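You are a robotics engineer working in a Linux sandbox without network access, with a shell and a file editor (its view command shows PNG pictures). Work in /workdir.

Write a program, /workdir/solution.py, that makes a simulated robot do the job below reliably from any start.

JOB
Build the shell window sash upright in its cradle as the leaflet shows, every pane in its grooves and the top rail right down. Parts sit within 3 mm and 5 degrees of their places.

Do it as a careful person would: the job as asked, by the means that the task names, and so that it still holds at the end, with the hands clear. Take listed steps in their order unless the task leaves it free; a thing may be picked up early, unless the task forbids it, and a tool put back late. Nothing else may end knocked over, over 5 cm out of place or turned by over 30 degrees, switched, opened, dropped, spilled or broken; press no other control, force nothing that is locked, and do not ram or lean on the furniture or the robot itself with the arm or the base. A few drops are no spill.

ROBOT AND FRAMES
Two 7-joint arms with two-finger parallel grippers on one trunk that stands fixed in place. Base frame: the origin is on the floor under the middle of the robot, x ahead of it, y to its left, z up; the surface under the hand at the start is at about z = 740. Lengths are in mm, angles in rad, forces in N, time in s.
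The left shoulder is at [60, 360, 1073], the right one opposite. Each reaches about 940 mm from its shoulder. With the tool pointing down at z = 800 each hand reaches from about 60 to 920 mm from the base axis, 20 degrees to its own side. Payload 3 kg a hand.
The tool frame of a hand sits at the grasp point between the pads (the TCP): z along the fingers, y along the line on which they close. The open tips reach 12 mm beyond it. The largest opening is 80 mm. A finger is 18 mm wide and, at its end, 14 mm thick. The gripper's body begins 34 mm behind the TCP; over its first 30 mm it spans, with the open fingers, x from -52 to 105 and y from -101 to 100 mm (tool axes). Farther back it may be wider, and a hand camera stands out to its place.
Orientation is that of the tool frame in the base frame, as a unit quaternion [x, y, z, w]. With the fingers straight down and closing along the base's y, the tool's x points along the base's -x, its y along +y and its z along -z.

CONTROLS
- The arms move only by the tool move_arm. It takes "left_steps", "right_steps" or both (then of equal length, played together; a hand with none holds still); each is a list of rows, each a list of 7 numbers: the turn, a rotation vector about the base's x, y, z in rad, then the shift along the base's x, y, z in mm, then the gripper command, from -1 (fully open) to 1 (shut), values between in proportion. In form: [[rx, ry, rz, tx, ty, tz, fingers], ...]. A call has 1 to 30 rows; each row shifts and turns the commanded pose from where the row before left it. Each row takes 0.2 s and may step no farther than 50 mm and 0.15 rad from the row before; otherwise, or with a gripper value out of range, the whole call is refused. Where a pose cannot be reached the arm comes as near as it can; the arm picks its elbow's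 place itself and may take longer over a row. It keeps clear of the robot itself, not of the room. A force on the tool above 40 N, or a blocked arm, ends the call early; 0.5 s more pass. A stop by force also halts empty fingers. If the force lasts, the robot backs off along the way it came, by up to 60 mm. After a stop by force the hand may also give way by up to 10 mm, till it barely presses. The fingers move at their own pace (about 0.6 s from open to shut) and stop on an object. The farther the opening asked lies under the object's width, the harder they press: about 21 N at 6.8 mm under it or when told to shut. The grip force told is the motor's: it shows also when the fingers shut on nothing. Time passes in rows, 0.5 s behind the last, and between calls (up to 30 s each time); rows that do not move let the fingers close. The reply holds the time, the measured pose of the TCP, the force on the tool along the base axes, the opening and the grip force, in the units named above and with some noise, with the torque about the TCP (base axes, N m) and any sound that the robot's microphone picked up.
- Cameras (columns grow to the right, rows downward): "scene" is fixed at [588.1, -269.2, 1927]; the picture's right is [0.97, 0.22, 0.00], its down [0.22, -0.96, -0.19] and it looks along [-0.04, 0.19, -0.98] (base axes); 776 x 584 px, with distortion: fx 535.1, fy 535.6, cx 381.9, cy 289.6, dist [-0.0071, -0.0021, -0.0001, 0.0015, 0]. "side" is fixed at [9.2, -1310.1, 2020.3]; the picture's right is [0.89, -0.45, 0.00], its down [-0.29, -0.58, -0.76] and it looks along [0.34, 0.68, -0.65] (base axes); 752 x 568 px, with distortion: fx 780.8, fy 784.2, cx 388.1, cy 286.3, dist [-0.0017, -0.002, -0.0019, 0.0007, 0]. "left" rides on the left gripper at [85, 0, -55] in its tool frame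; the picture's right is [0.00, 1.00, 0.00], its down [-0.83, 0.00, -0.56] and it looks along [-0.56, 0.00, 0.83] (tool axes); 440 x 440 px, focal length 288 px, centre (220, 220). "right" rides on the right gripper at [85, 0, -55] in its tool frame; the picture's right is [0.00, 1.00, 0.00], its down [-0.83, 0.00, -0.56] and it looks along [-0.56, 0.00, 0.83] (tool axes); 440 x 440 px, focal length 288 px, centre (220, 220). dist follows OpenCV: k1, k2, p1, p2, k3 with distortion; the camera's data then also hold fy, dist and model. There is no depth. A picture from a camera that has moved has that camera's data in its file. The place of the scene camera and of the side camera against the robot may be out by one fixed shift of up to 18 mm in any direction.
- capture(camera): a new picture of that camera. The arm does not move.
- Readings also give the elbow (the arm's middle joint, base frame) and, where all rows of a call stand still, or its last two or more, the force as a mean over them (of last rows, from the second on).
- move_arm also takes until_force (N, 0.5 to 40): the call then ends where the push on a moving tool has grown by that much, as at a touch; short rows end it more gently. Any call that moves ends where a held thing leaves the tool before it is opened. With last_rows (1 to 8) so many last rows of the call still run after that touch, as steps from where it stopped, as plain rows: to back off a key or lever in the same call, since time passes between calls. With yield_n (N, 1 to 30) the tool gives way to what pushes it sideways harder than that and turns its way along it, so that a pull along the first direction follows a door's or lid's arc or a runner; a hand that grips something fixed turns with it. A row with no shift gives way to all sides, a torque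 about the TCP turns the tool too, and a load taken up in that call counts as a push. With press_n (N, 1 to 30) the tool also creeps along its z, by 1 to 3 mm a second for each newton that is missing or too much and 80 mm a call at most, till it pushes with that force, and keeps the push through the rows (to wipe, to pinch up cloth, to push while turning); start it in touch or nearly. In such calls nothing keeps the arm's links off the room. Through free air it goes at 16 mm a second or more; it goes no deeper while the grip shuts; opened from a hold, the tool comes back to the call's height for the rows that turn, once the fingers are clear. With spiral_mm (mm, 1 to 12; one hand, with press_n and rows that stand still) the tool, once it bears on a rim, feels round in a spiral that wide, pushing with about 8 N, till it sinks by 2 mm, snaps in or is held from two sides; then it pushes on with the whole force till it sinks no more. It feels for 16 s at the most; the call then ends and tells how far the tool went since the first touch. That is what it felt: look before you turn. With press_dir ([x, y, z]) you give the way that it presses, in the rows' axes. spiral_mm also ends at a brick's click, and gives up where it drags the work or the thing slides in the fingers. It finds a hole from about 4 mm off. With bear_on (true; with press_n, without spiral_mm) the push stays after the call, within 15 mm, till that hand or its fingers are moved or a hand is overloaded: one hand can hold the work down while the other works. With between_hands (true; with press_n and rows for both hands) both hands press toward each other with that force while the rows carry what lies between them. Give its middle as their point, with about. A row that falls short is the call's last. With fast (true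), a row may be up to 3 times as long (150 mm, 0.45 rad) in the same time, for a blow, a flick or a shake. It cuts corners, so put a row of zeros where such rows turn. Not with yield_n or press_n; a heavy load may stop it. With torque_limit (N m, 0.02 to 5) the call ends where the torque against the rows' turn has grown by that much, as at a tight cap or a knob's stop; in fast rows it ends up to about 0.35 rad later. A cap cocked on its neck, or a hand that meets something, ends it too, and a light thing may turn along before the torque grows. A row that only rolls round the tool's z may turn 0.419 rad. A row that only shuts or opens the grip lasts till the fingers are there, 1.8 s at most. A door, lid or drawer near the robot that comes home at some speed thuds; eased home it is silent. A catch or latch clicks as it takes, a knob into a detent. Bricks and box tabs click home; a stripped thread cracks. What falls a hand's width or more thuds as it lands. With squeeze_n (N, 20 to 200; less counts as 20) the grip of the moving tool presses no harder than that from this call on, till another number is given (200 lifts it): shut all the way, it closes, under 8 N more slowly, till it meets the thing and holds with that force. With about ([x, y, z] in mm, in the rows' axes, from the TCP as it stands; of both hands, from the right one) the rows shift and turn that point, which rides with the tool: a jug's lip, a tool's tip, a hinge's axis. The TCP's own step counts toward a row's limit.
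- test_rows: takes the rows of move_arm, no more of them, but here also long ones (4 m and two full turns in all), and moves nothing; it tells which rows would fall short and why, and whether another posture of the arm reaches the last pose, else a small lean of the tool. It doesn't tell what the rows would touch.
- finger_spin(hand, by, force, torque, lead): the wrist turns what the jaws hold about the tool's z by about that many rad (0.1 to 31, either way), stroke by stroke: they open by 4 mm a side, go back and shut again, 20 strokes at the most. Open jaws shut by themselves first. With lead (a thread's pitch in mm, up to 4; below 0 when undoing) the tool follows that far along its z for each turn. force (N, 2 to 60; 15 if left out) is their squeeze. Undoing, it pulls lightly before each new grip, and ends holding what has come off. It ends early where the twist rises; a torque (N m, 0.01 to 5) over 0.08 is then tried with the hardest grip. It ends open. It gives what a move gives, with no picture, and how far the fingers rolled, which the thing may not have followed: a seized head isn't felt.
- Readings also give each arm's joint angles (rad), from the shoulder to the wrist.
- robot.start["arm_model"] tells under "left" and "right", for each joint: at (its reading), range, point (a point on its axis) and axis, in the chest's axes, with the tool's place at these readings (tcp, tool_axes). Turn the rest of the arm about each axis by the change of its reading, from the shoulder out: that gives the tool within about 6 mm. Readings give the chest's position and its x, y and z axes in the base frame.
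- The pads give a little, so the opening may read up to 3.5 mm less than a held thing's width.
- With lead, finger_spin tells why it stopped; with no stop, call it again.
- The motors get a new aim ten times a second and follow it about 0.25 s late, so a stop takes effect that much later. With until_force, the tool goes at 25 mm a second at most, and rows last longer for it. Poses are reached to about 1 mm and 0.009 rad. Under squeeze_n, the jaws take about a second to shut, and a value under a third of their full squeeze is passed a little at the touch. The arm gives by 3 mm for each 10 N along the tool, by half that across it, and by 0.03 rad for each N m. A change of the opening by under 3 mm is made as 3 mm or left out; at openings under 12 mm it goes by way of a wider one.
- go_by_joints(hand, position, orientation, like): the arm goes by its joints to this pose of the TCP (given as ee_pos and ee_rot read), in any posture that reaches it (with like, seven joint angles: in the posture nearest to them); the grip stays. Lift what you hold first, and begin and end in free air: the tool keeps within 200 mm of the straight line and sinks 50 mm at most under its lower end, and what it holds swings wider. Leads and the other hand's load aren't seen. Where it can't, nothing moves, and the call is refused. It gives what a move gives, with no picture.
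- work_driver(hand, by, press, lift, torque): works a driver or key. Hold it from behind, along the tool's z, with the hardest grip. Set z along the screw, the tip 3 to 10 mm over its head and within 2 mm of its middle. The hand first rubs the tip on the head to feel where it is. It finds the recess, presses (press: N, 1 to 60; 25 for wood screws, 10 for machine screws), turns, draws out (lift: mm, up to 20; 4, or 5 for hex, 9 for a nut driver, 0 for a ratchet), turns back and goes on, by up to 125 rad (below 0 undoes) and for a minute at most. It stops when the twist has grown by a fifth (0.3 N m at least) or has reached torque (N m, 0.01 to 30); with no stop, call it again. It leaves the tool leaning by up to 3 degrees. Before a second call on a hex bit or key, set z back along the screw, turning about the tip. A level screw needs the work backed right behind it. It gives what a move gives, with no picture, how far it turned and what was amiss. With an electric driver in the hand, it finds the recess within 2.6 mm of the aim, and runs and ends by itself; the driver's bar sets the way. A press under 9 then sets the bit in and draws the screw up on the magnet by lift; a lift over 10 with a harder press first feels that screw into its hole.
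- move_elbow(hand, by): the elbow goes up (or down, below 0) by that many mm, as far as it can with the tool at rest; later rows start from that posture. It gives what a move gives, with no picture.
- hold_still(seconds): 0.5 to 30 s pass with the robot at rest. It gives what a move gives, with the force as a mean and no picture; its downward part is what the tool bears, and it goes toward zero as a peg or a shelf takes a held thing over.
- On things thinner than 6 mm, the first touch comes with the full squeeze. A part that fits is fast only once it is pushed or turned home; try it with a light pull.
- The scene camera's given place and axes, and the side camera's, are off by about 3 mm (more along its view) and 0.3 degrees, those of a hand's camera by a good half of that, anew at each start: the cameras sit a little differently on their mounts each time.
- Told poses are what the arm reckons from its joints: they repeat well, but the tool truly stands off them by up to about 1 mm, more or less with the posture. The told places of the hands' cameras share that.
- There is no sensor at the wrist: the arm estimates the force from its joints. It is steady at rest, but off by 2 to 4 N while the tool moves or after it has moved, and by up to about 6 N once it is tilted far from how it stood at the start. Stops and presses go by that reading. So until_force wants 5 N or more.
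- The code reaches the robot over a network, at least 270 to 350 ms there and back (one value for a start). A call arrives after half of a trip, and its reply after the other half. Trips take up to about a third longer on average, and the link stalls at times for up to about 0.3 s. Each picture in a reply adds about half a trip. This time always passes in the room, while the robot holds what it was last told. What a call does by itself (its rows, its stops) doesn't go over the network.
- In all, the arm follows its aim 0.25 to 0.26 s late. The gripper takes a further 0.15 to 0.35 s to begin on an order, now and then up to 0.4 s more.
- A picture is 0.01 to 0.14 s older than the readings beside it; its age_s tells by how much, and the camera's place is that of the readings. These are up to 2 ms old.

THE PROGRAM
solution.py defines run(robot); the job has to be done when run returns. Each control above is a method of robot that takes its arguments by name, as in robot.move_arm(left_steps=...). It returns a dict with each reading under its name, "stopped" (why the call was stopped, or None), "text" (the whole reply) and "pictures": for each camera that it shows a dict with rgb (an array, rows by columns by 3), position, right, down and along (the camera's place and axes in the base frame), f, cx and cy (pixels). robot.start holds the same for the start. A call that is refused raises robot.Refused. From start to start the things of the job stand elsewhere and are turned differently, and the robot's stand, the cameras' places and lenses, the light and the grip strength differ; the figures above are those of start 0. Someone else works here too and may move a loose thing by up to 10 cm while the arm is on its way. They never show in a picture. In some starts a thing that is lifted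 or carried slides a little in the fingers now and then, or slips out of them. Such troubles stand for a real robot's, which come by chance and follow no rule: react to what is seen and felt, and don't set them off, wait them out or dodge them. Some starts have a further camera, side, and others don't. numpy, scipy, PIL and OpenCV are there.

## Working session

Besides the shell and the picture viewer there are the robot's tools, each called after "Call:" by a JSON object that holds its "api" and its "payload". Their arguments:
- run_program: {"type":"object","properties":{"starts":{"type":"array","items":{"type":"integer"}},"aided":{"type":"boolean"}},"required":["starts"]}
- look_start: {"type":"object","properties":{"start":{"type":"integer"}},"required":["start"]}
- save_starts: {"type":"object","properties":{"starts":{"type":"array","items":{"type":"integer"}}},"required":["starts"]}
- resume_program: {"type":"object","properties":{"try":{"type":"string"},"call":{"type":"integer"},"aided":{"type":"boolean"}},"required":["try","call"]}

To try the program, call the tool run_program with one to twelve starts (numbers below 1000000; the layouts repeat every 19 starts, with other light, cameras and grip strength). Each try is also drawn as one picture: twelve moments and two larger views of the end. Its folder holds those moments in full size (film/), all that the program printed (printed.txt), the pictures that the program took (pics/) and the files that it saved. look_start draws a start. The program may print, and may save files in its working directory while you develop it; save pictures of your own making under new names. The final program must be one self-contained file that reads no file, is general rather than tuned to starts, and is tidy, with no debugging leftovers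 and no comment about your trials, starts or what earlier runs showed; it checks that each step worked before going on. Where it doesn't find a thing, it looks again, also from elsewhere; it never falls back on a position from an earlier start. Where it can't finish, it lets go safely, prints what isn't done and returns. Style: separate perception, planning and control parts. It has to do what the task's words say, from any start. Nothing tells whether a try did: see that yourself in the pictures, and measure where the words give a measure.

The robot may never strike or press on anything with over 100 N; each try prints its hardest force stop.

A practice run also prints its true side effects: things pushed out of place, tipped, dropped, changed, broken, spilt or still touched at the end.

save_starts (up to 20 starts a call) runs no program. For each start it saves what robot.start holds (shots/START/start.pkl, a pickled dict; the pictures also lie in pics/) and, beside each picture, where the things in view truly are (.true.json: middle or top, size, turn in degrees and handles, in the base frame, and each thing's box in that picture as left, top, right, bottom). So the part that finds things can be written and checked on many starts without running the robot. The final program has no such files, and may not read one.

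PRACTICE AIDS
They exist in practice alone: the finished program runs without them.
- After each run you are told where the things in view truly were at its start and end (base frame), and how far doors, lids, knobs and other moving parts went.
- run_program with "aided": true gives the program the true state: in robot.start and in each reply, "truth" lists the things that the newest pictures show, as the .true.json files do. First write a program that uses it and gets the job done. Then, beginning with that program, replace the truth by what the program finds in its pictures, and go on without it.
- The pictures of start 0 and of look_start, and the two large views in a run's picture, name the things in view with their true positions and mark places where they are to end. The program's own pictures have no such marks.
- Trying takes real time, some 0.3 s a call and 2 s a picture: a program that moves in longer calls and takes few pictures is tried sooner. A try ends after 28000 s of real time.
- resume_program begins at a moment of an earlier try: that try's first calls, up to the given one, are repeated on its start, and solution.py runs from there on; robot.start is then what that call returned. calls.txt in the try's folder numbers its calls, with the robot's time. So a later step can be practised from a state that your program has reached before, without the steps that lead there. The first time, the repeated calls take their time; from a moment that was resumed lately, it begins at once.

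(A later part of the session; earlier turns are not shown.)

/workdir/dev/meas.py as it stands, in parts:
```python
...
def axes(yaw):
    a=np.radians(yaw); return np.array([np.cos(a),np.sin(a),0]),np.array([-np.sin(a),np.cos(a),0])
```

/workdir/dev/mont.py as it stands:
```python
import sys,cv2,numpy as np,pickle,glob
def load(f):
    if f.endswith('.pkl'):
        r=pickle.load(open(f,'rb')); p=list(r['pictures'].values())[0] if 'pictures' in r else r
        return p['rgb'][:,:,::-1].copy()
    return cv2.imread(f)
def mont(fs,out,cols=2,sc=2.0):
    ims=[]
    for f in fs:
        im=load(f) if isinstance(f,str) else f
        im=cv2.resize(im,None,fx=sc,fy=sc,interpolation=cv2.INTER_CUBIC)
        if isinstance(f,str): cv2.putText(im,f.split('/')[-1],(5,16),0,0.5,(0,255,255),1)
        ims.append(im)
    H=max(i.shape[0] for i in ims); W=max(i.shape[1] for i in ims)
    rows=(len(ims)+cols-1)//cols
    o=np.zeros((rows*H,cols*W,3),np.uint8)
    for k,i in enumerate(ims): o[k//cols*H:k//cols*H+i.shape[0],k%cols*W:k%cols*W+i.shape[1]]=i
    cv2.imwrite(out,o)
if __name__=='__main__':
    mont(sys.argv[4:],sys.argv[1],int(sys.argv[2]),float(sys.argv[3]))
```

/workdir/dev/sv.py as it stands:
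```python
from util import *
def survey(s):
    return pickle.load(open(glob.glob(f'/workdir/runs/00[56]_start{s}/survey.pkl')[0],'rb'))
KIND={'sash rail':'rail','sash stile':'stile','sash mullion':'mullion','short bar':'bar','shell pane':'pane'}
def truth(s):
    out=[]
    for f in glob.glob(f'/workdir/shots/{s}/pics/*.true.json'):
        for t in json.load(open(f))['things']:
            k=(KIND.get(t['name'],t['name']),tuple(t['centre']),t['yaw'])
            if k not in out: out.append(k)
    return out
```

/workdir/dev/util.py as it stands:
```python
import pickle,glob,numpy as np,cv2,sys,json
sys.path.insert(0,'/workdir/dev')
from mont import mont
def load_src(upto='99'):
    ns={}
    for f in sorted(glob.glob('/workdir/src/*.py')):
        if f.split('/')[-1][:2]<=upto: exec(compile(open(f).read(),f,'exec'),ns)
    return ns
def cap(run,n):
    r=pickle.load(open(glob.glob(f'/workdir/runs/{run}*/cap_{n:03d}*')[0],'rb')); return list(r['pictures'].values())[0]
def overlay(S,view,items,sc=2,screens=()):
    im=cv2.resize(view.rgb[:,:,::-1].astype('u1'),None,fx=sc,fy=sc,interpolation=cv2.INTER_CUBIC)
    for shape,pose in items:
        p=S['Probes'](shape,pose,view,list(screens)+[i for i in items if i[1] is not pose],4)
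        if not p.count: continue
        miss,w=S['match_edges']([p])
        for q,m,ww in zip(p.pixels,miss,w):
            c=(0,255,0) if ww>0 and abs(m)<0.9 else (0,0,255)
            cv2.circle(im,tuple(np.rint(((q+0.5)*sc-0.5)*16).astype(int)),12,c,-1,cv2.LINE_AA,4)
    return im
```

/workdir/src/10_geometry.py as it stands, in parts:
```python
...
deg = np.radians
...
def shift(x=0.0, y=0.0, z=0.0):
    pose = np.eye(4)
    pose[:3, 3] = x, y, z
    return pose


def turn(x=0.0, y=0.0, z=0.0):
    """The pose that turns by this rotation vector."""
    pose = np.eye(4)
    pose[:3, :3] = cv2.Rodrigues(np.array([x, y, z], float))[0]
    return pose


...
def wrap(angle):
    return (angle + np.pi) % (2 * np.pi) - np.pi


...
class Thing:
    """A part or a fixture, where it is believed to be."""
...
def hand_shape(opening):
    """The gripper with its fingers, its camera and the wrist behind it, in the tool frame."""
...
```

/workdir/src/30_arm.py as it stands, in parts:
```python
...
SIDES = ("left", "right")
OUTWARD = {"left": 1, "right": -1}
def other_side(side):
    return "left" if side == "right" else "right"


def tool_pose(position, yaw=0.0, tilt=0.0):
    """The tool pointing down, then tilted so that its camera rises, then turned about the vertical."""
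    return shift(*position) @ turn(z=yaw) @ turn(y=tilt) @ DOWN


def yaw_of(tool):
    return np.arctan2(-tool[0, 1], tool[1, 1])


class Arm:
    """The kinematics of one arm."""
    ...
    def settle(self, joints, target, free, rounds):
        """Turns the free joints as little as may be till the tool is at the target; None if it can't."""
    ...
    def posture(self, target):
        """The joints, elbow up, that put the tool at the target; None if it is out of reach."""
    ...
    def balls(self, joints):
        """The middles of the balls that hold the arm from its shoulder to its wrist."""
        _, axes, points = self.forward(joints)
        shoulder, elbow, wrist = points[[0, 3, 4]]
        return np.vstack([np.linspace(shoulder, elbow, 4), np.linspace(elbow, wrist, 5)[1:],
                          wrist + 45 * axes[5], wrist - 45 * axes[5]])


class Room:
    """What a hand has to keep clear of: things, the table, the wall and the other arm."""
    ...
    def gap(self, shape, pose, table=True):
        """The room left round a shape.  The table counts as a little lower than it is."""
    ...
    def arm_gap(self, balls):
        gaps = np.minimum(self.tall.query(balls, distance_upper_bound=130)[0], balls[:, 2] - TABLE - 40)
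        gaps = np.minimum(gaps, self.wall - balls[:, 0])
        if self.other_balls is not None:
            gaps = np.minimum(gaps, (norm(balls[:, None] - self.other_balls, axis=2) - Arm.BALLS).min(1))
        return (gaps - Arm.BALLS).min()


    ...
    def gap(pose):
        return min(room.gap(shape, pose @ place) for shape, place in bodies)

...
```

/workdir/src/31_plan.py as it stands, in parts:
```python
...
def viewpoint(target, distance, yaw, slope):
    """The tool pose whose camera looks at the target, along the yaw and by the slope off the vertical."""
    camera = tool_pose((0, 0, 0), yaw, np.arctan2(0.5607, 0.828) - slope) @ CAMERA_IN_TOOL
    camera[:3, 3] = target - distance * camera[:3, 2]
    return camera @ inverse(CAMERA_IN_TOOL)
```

View /workdir/v/a.png

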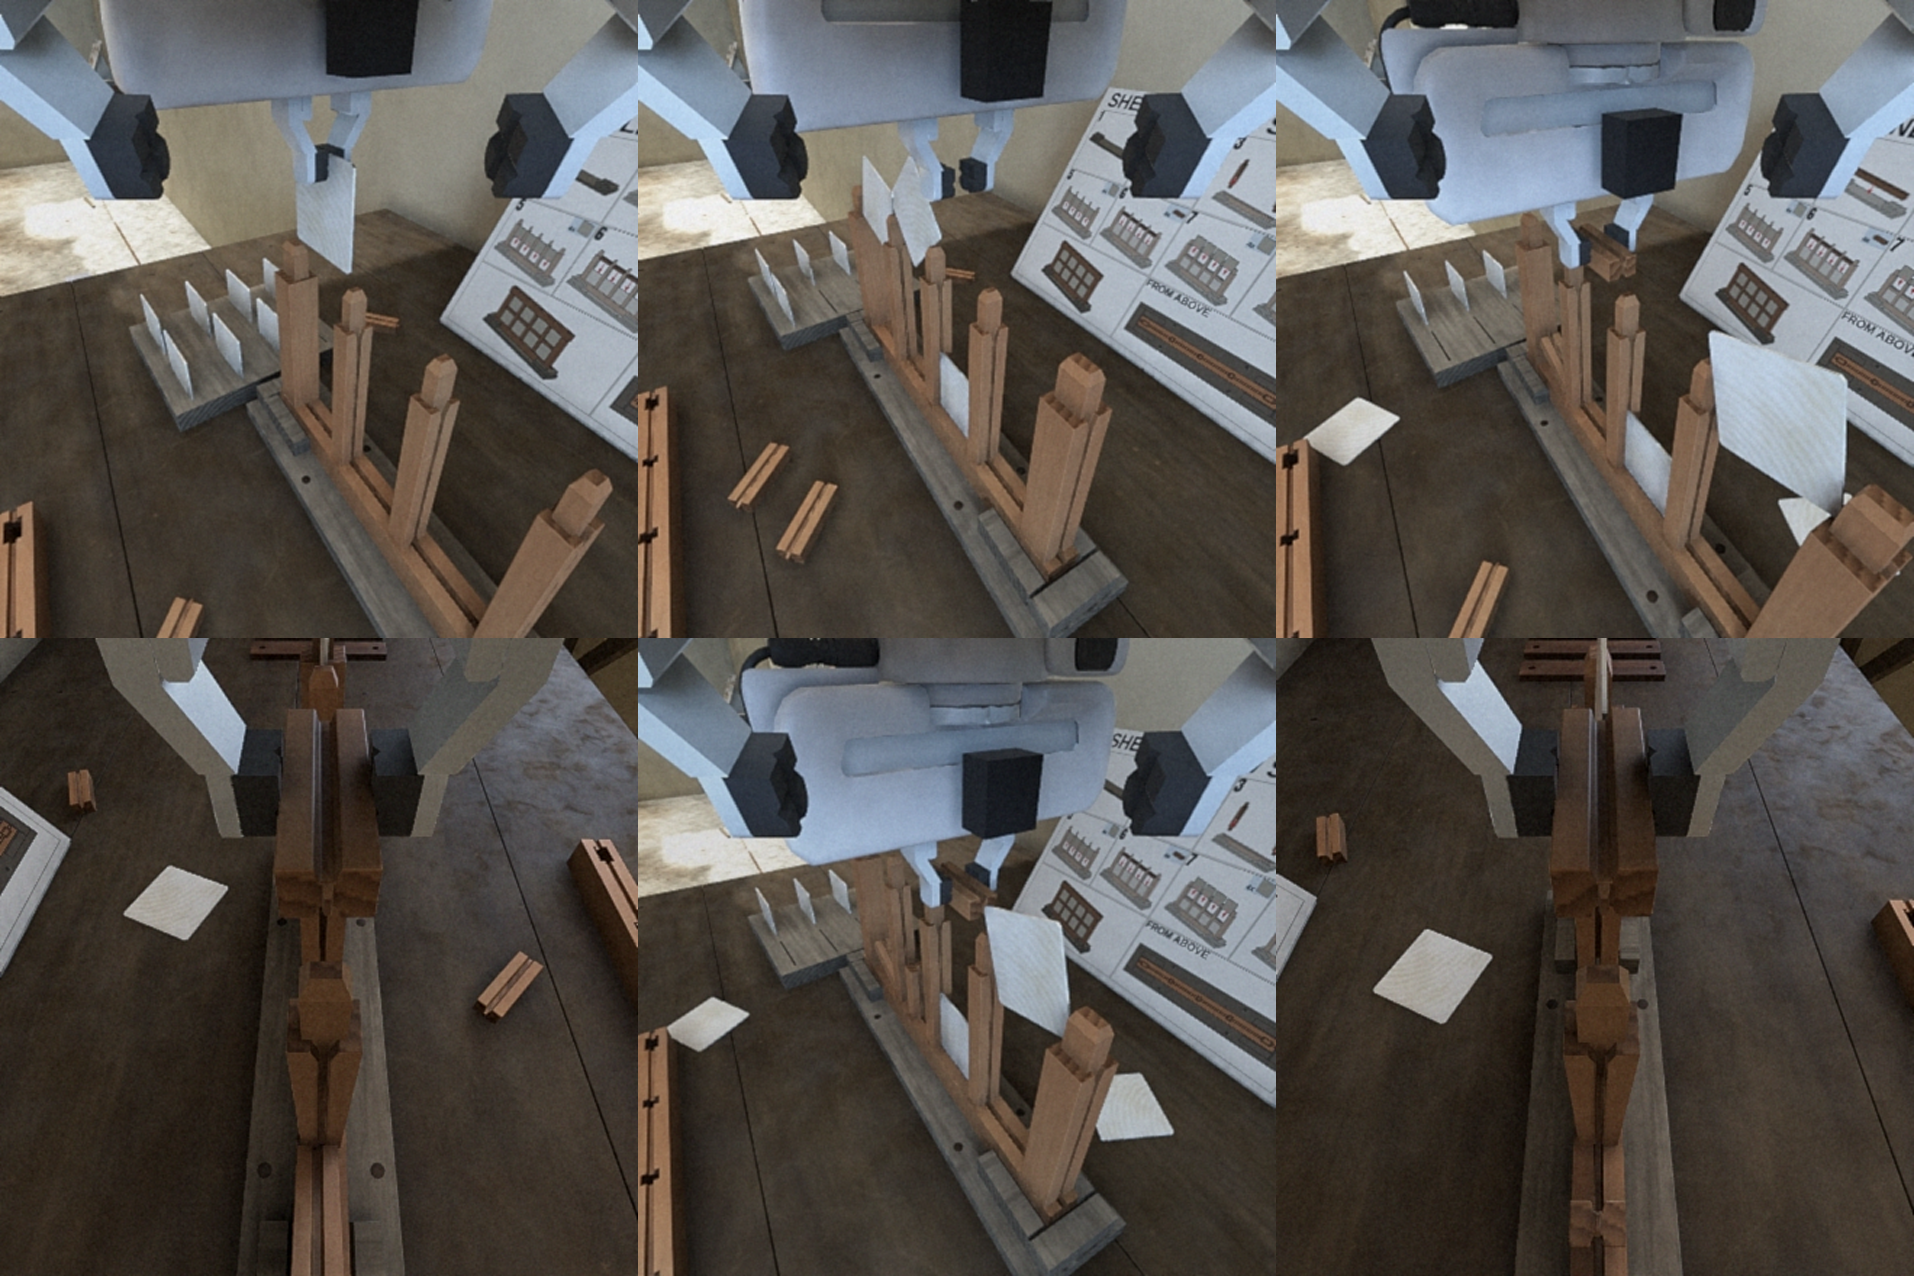

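```bash
cd /workdir/dev && cat > o1.py <<'E'
from p1 import *
np.set_printoptions(precision=2,suppress=True,linewidth=200)
st=pickle.load(open(f'../shots/4/start.pkl','rb')); arms={h:Arm(st,h) for h in SIDES}
print(arms['left'].low,arms['left'].high)
for cx in (583,633):
 for y in (-260,-100,0,160):
  for side in SIDES:
    o=other_side(side); hov=tool_pose((cx,y,1000),np.pi/2*(1 if o=='right' else -1)); q=arms[o].posture(hov)
    room=Room([Thing('cradle',shift(cx,0,740)@turn(z=np.pi/2))],1100,hov,arms[o].balls(q))
    out=[]
    for yaw in (0,15,30):
      for dist,slope in ((310,55),(310,70),(310,80),(260,70)):
        p=viewpoint(np.array([cx,y,900.]),dist,deg(-OUTWARD[side]*yaw),deg(slope)); j=arms[side].posture(p)
        out.append('  --  ' if j is None else f'{room.gap(hand_shape(80),p):3.0f}/{min(99,room.arm_gap(arms[side].balls(j))):<3.0f}')
      out.append('|')
    print(cx,f'{y:4d}',side[0],' '.join(out))
p=viewpoint(np.array([633,0,900.]),310,0,deg(55)); a=arms['right']
reach = p[:3, 3] - 207 * p[:3, 2] - a.points[0]; bearing = np.arctan2(reach[1], reach[0])
guess = np.array([bearing * a.axes[0, 2], 0.2, 0.0, 2.0, 0.0, 0.9, wrap(bearing - yaw_of(p))])
print(a.settle(guess,p,[0,1,3,4,5,6],30))
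E
python o1.py
```

```text
[-2.86 -1.73 -2.86  0.5  -2.86 -0.2  -3.65] [2.86 1.73 2.86 3.04 2.86 3.12 2.08]
583 -260 l -68/7    -4/35  -20/54  -24/22  | -36/55   38/92   40/99   13/59  | -13/91   40/99   40/99   15/99  |Traceback (most recent call last):
  File "/workdir/dev/o1.py", line 9, in <module>
    room=Room([Thing('cradle',shift(cx,0,740)@turn(z=np.pi/2))],1100,hov,arms[o].balls(q))
                                                                         ~~~~~~~~~~~~~^^^
  File "/workdir/src/30_arm.py", line 98, in balls
    _, axes, points = self.forward(joints)
                      ~~~~~~~~~~~~^^^^^^^^
  File "/workdir/src/30_arm.py", line 47, in forward
    angles = (joints - self.at)[:, None, None]
              ~~~~~~~^~~~~~~~~
TypeError: unsupported operand type(s) for -: 'NoneType' and 'float'
```

```bash
cd /workdir/dev && sed -i 's/    o=other_side(side); hov=.*/    o=other_side(side); hov,q=[(h,arms[o].posture(h)) for h in (tool_pose((cx,y,1000),s*np.pi\/2) for s in (1,-1)) if arms[o].posture(h) is not None][0]/' o1.py && python o1.py
```

```text
[-2.86 -1.73 -2.86  0.5  -2.86 -0.2  -3.65] [2.86 1.73 2.86 3.04 2.86 3.12 2.08]
583 -260 l -68/7    -4/35  -20/54  -24/22  | -36/55   38/92   40/99   13/59  | -13/91   40/99   40/99   15/99  |Traceback (most recent call last):
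  File "/workdir/dev/o1.py", line 8, in <module>
    o=other_side(side); hov,q=[(h,arms[o].posture(h)) for h in (tool_pose((cx,y,1000),s*np.pi/2) for s in (1,-1)) if arms[o].posture(h) is not None][0]
                              ~~~~~~~~~~~~~~~~~~~~~~~~~~~~~~~~~~~~~~~~~~~~~~~~~~~~~~~~~~~~~~~~~~~~~~~~~~~~~~~~~~~~~~~~~~~~~~~~~~~~~~~~~~~~~~~~~~~~~~^^^
IndexError: list index out of range
```

```bash
cd /workdir/dev && python - <<'E'
import re
s=open('o1.py').read()
s=s.replace("hov,q=[(h,arms[o].posture(h)) for h in (tool_pose((cx,y,1000),s*np.pi/2) for s in (1,-1)) if arms[o].posture(h) is not None][0]","L=[(h,arms[o].posture(h)) for h in (tool_pose((cx,y,1000),s*np.pi/2) for s in (1,-1)) if arms[o].posture(h) is not None]\n    if not L: continue\n    hov,q=L[0]")
s=s.replace("((310,55),(310,70),(310,80),(260,70))","((310,55),(310,70),(310,80),(370,70),(370,80))")
open('o1.py','w').write(s)
E
python o1.py
```

```text
[-2.86 -1.73 -2.86  0.5  -2.86 -0.2  -3.65] [2.86 1.73 2.86 3.04 2.86 3.12 2.08]
583 -260 l -68/7    -4/35  -20/54  -37/36  -31/61  | -36/55   38/92   40/99   40/99   40/99  | -13/91   40/99   40/99   40/99   40/99  |
583 -100 l -39/50   33/72    --    40/97    --   | -15/86   40/99    --    40/99    --   |  10/99   40/99    --    40/99    --   |
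583 -100 r -24/84   26/99    --    40/99    --   |   9/99    --     --     --     --   |  14/99    --     --     --     --   |
583    0 l -31/67   25/85    --    40/99    --   |  -1/99   40/99    --    40/99    --   |  13/99   40/99    --     --     --   |
583    0 r -31/67   25/85    --    37/99    --   |  -1/99   40/99    --    40/99    --   |  14/99   40/99    --     --     --   |
583  160 l -22/93   28/99    --     --     --   |  11/99    --     --     --     --   |  13/99    --    40/99    --     --   |
583  160 r -36/36   25/57    --    29/74    --   | -23/78   40/99    --    40/99    --   |   6/99   40/99    --    40/99    --   |
633 -260 l -72/1   -12/35   -0/51  -28/35  -24/63  | -39/51   35/96   40/99   40/99   40/99  | -17/92   40/99   40/99   40/99   40/99  |
633 -100 l -43/48   29/72    --    40/92    --   | -22/86   38/99    --    40/99    --   |   8/99   40/99    --    40/99    --   |
633 -100 r -34/84    7/99    --    40/99    --   |  -1/99   40/99    --     --     --   |  14/99   40/99   40/99    --    40/99  |
633    0 l -39/69   10/88    --    37/99    --   | -10/98   40/99    --    40/99    --   |  13/99   40/99    --    40/99    --   |
633    0 r -39/69   10/88    --    30/99    --   | -10/98   40/99    --    40/99    --   |  14/99   40/99    --    40/99    --   |
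633  160 l -33/91   20/99    --     --     --   |   2/99    --     --     --     --   |  13/99   40/99   40/99    --     --   |
633  160 r -39/32    9/58   40/71   23/70    --   | -29/79   30/99   40/99   40/99    --   |  -0/99   40/99    --    40/99    --   |
[ 0.76 -0.08  0.    2.29 -0.39  0.7   1.02]
```

```bash
cd /workdir && python - <<'E'
import sys; sys.path.insert(0,'/workdir/dev')
from util import *
mont([pickle.load(open(f'shots/{s}/start.pkl','rb'))['pictures']['scene']['rgb'][:,:,::-1].copy() for s in (1,2,3,5,7,9,12,14,16)],'v/a.png',3,0.8)
E
```

```text
(no output)
```

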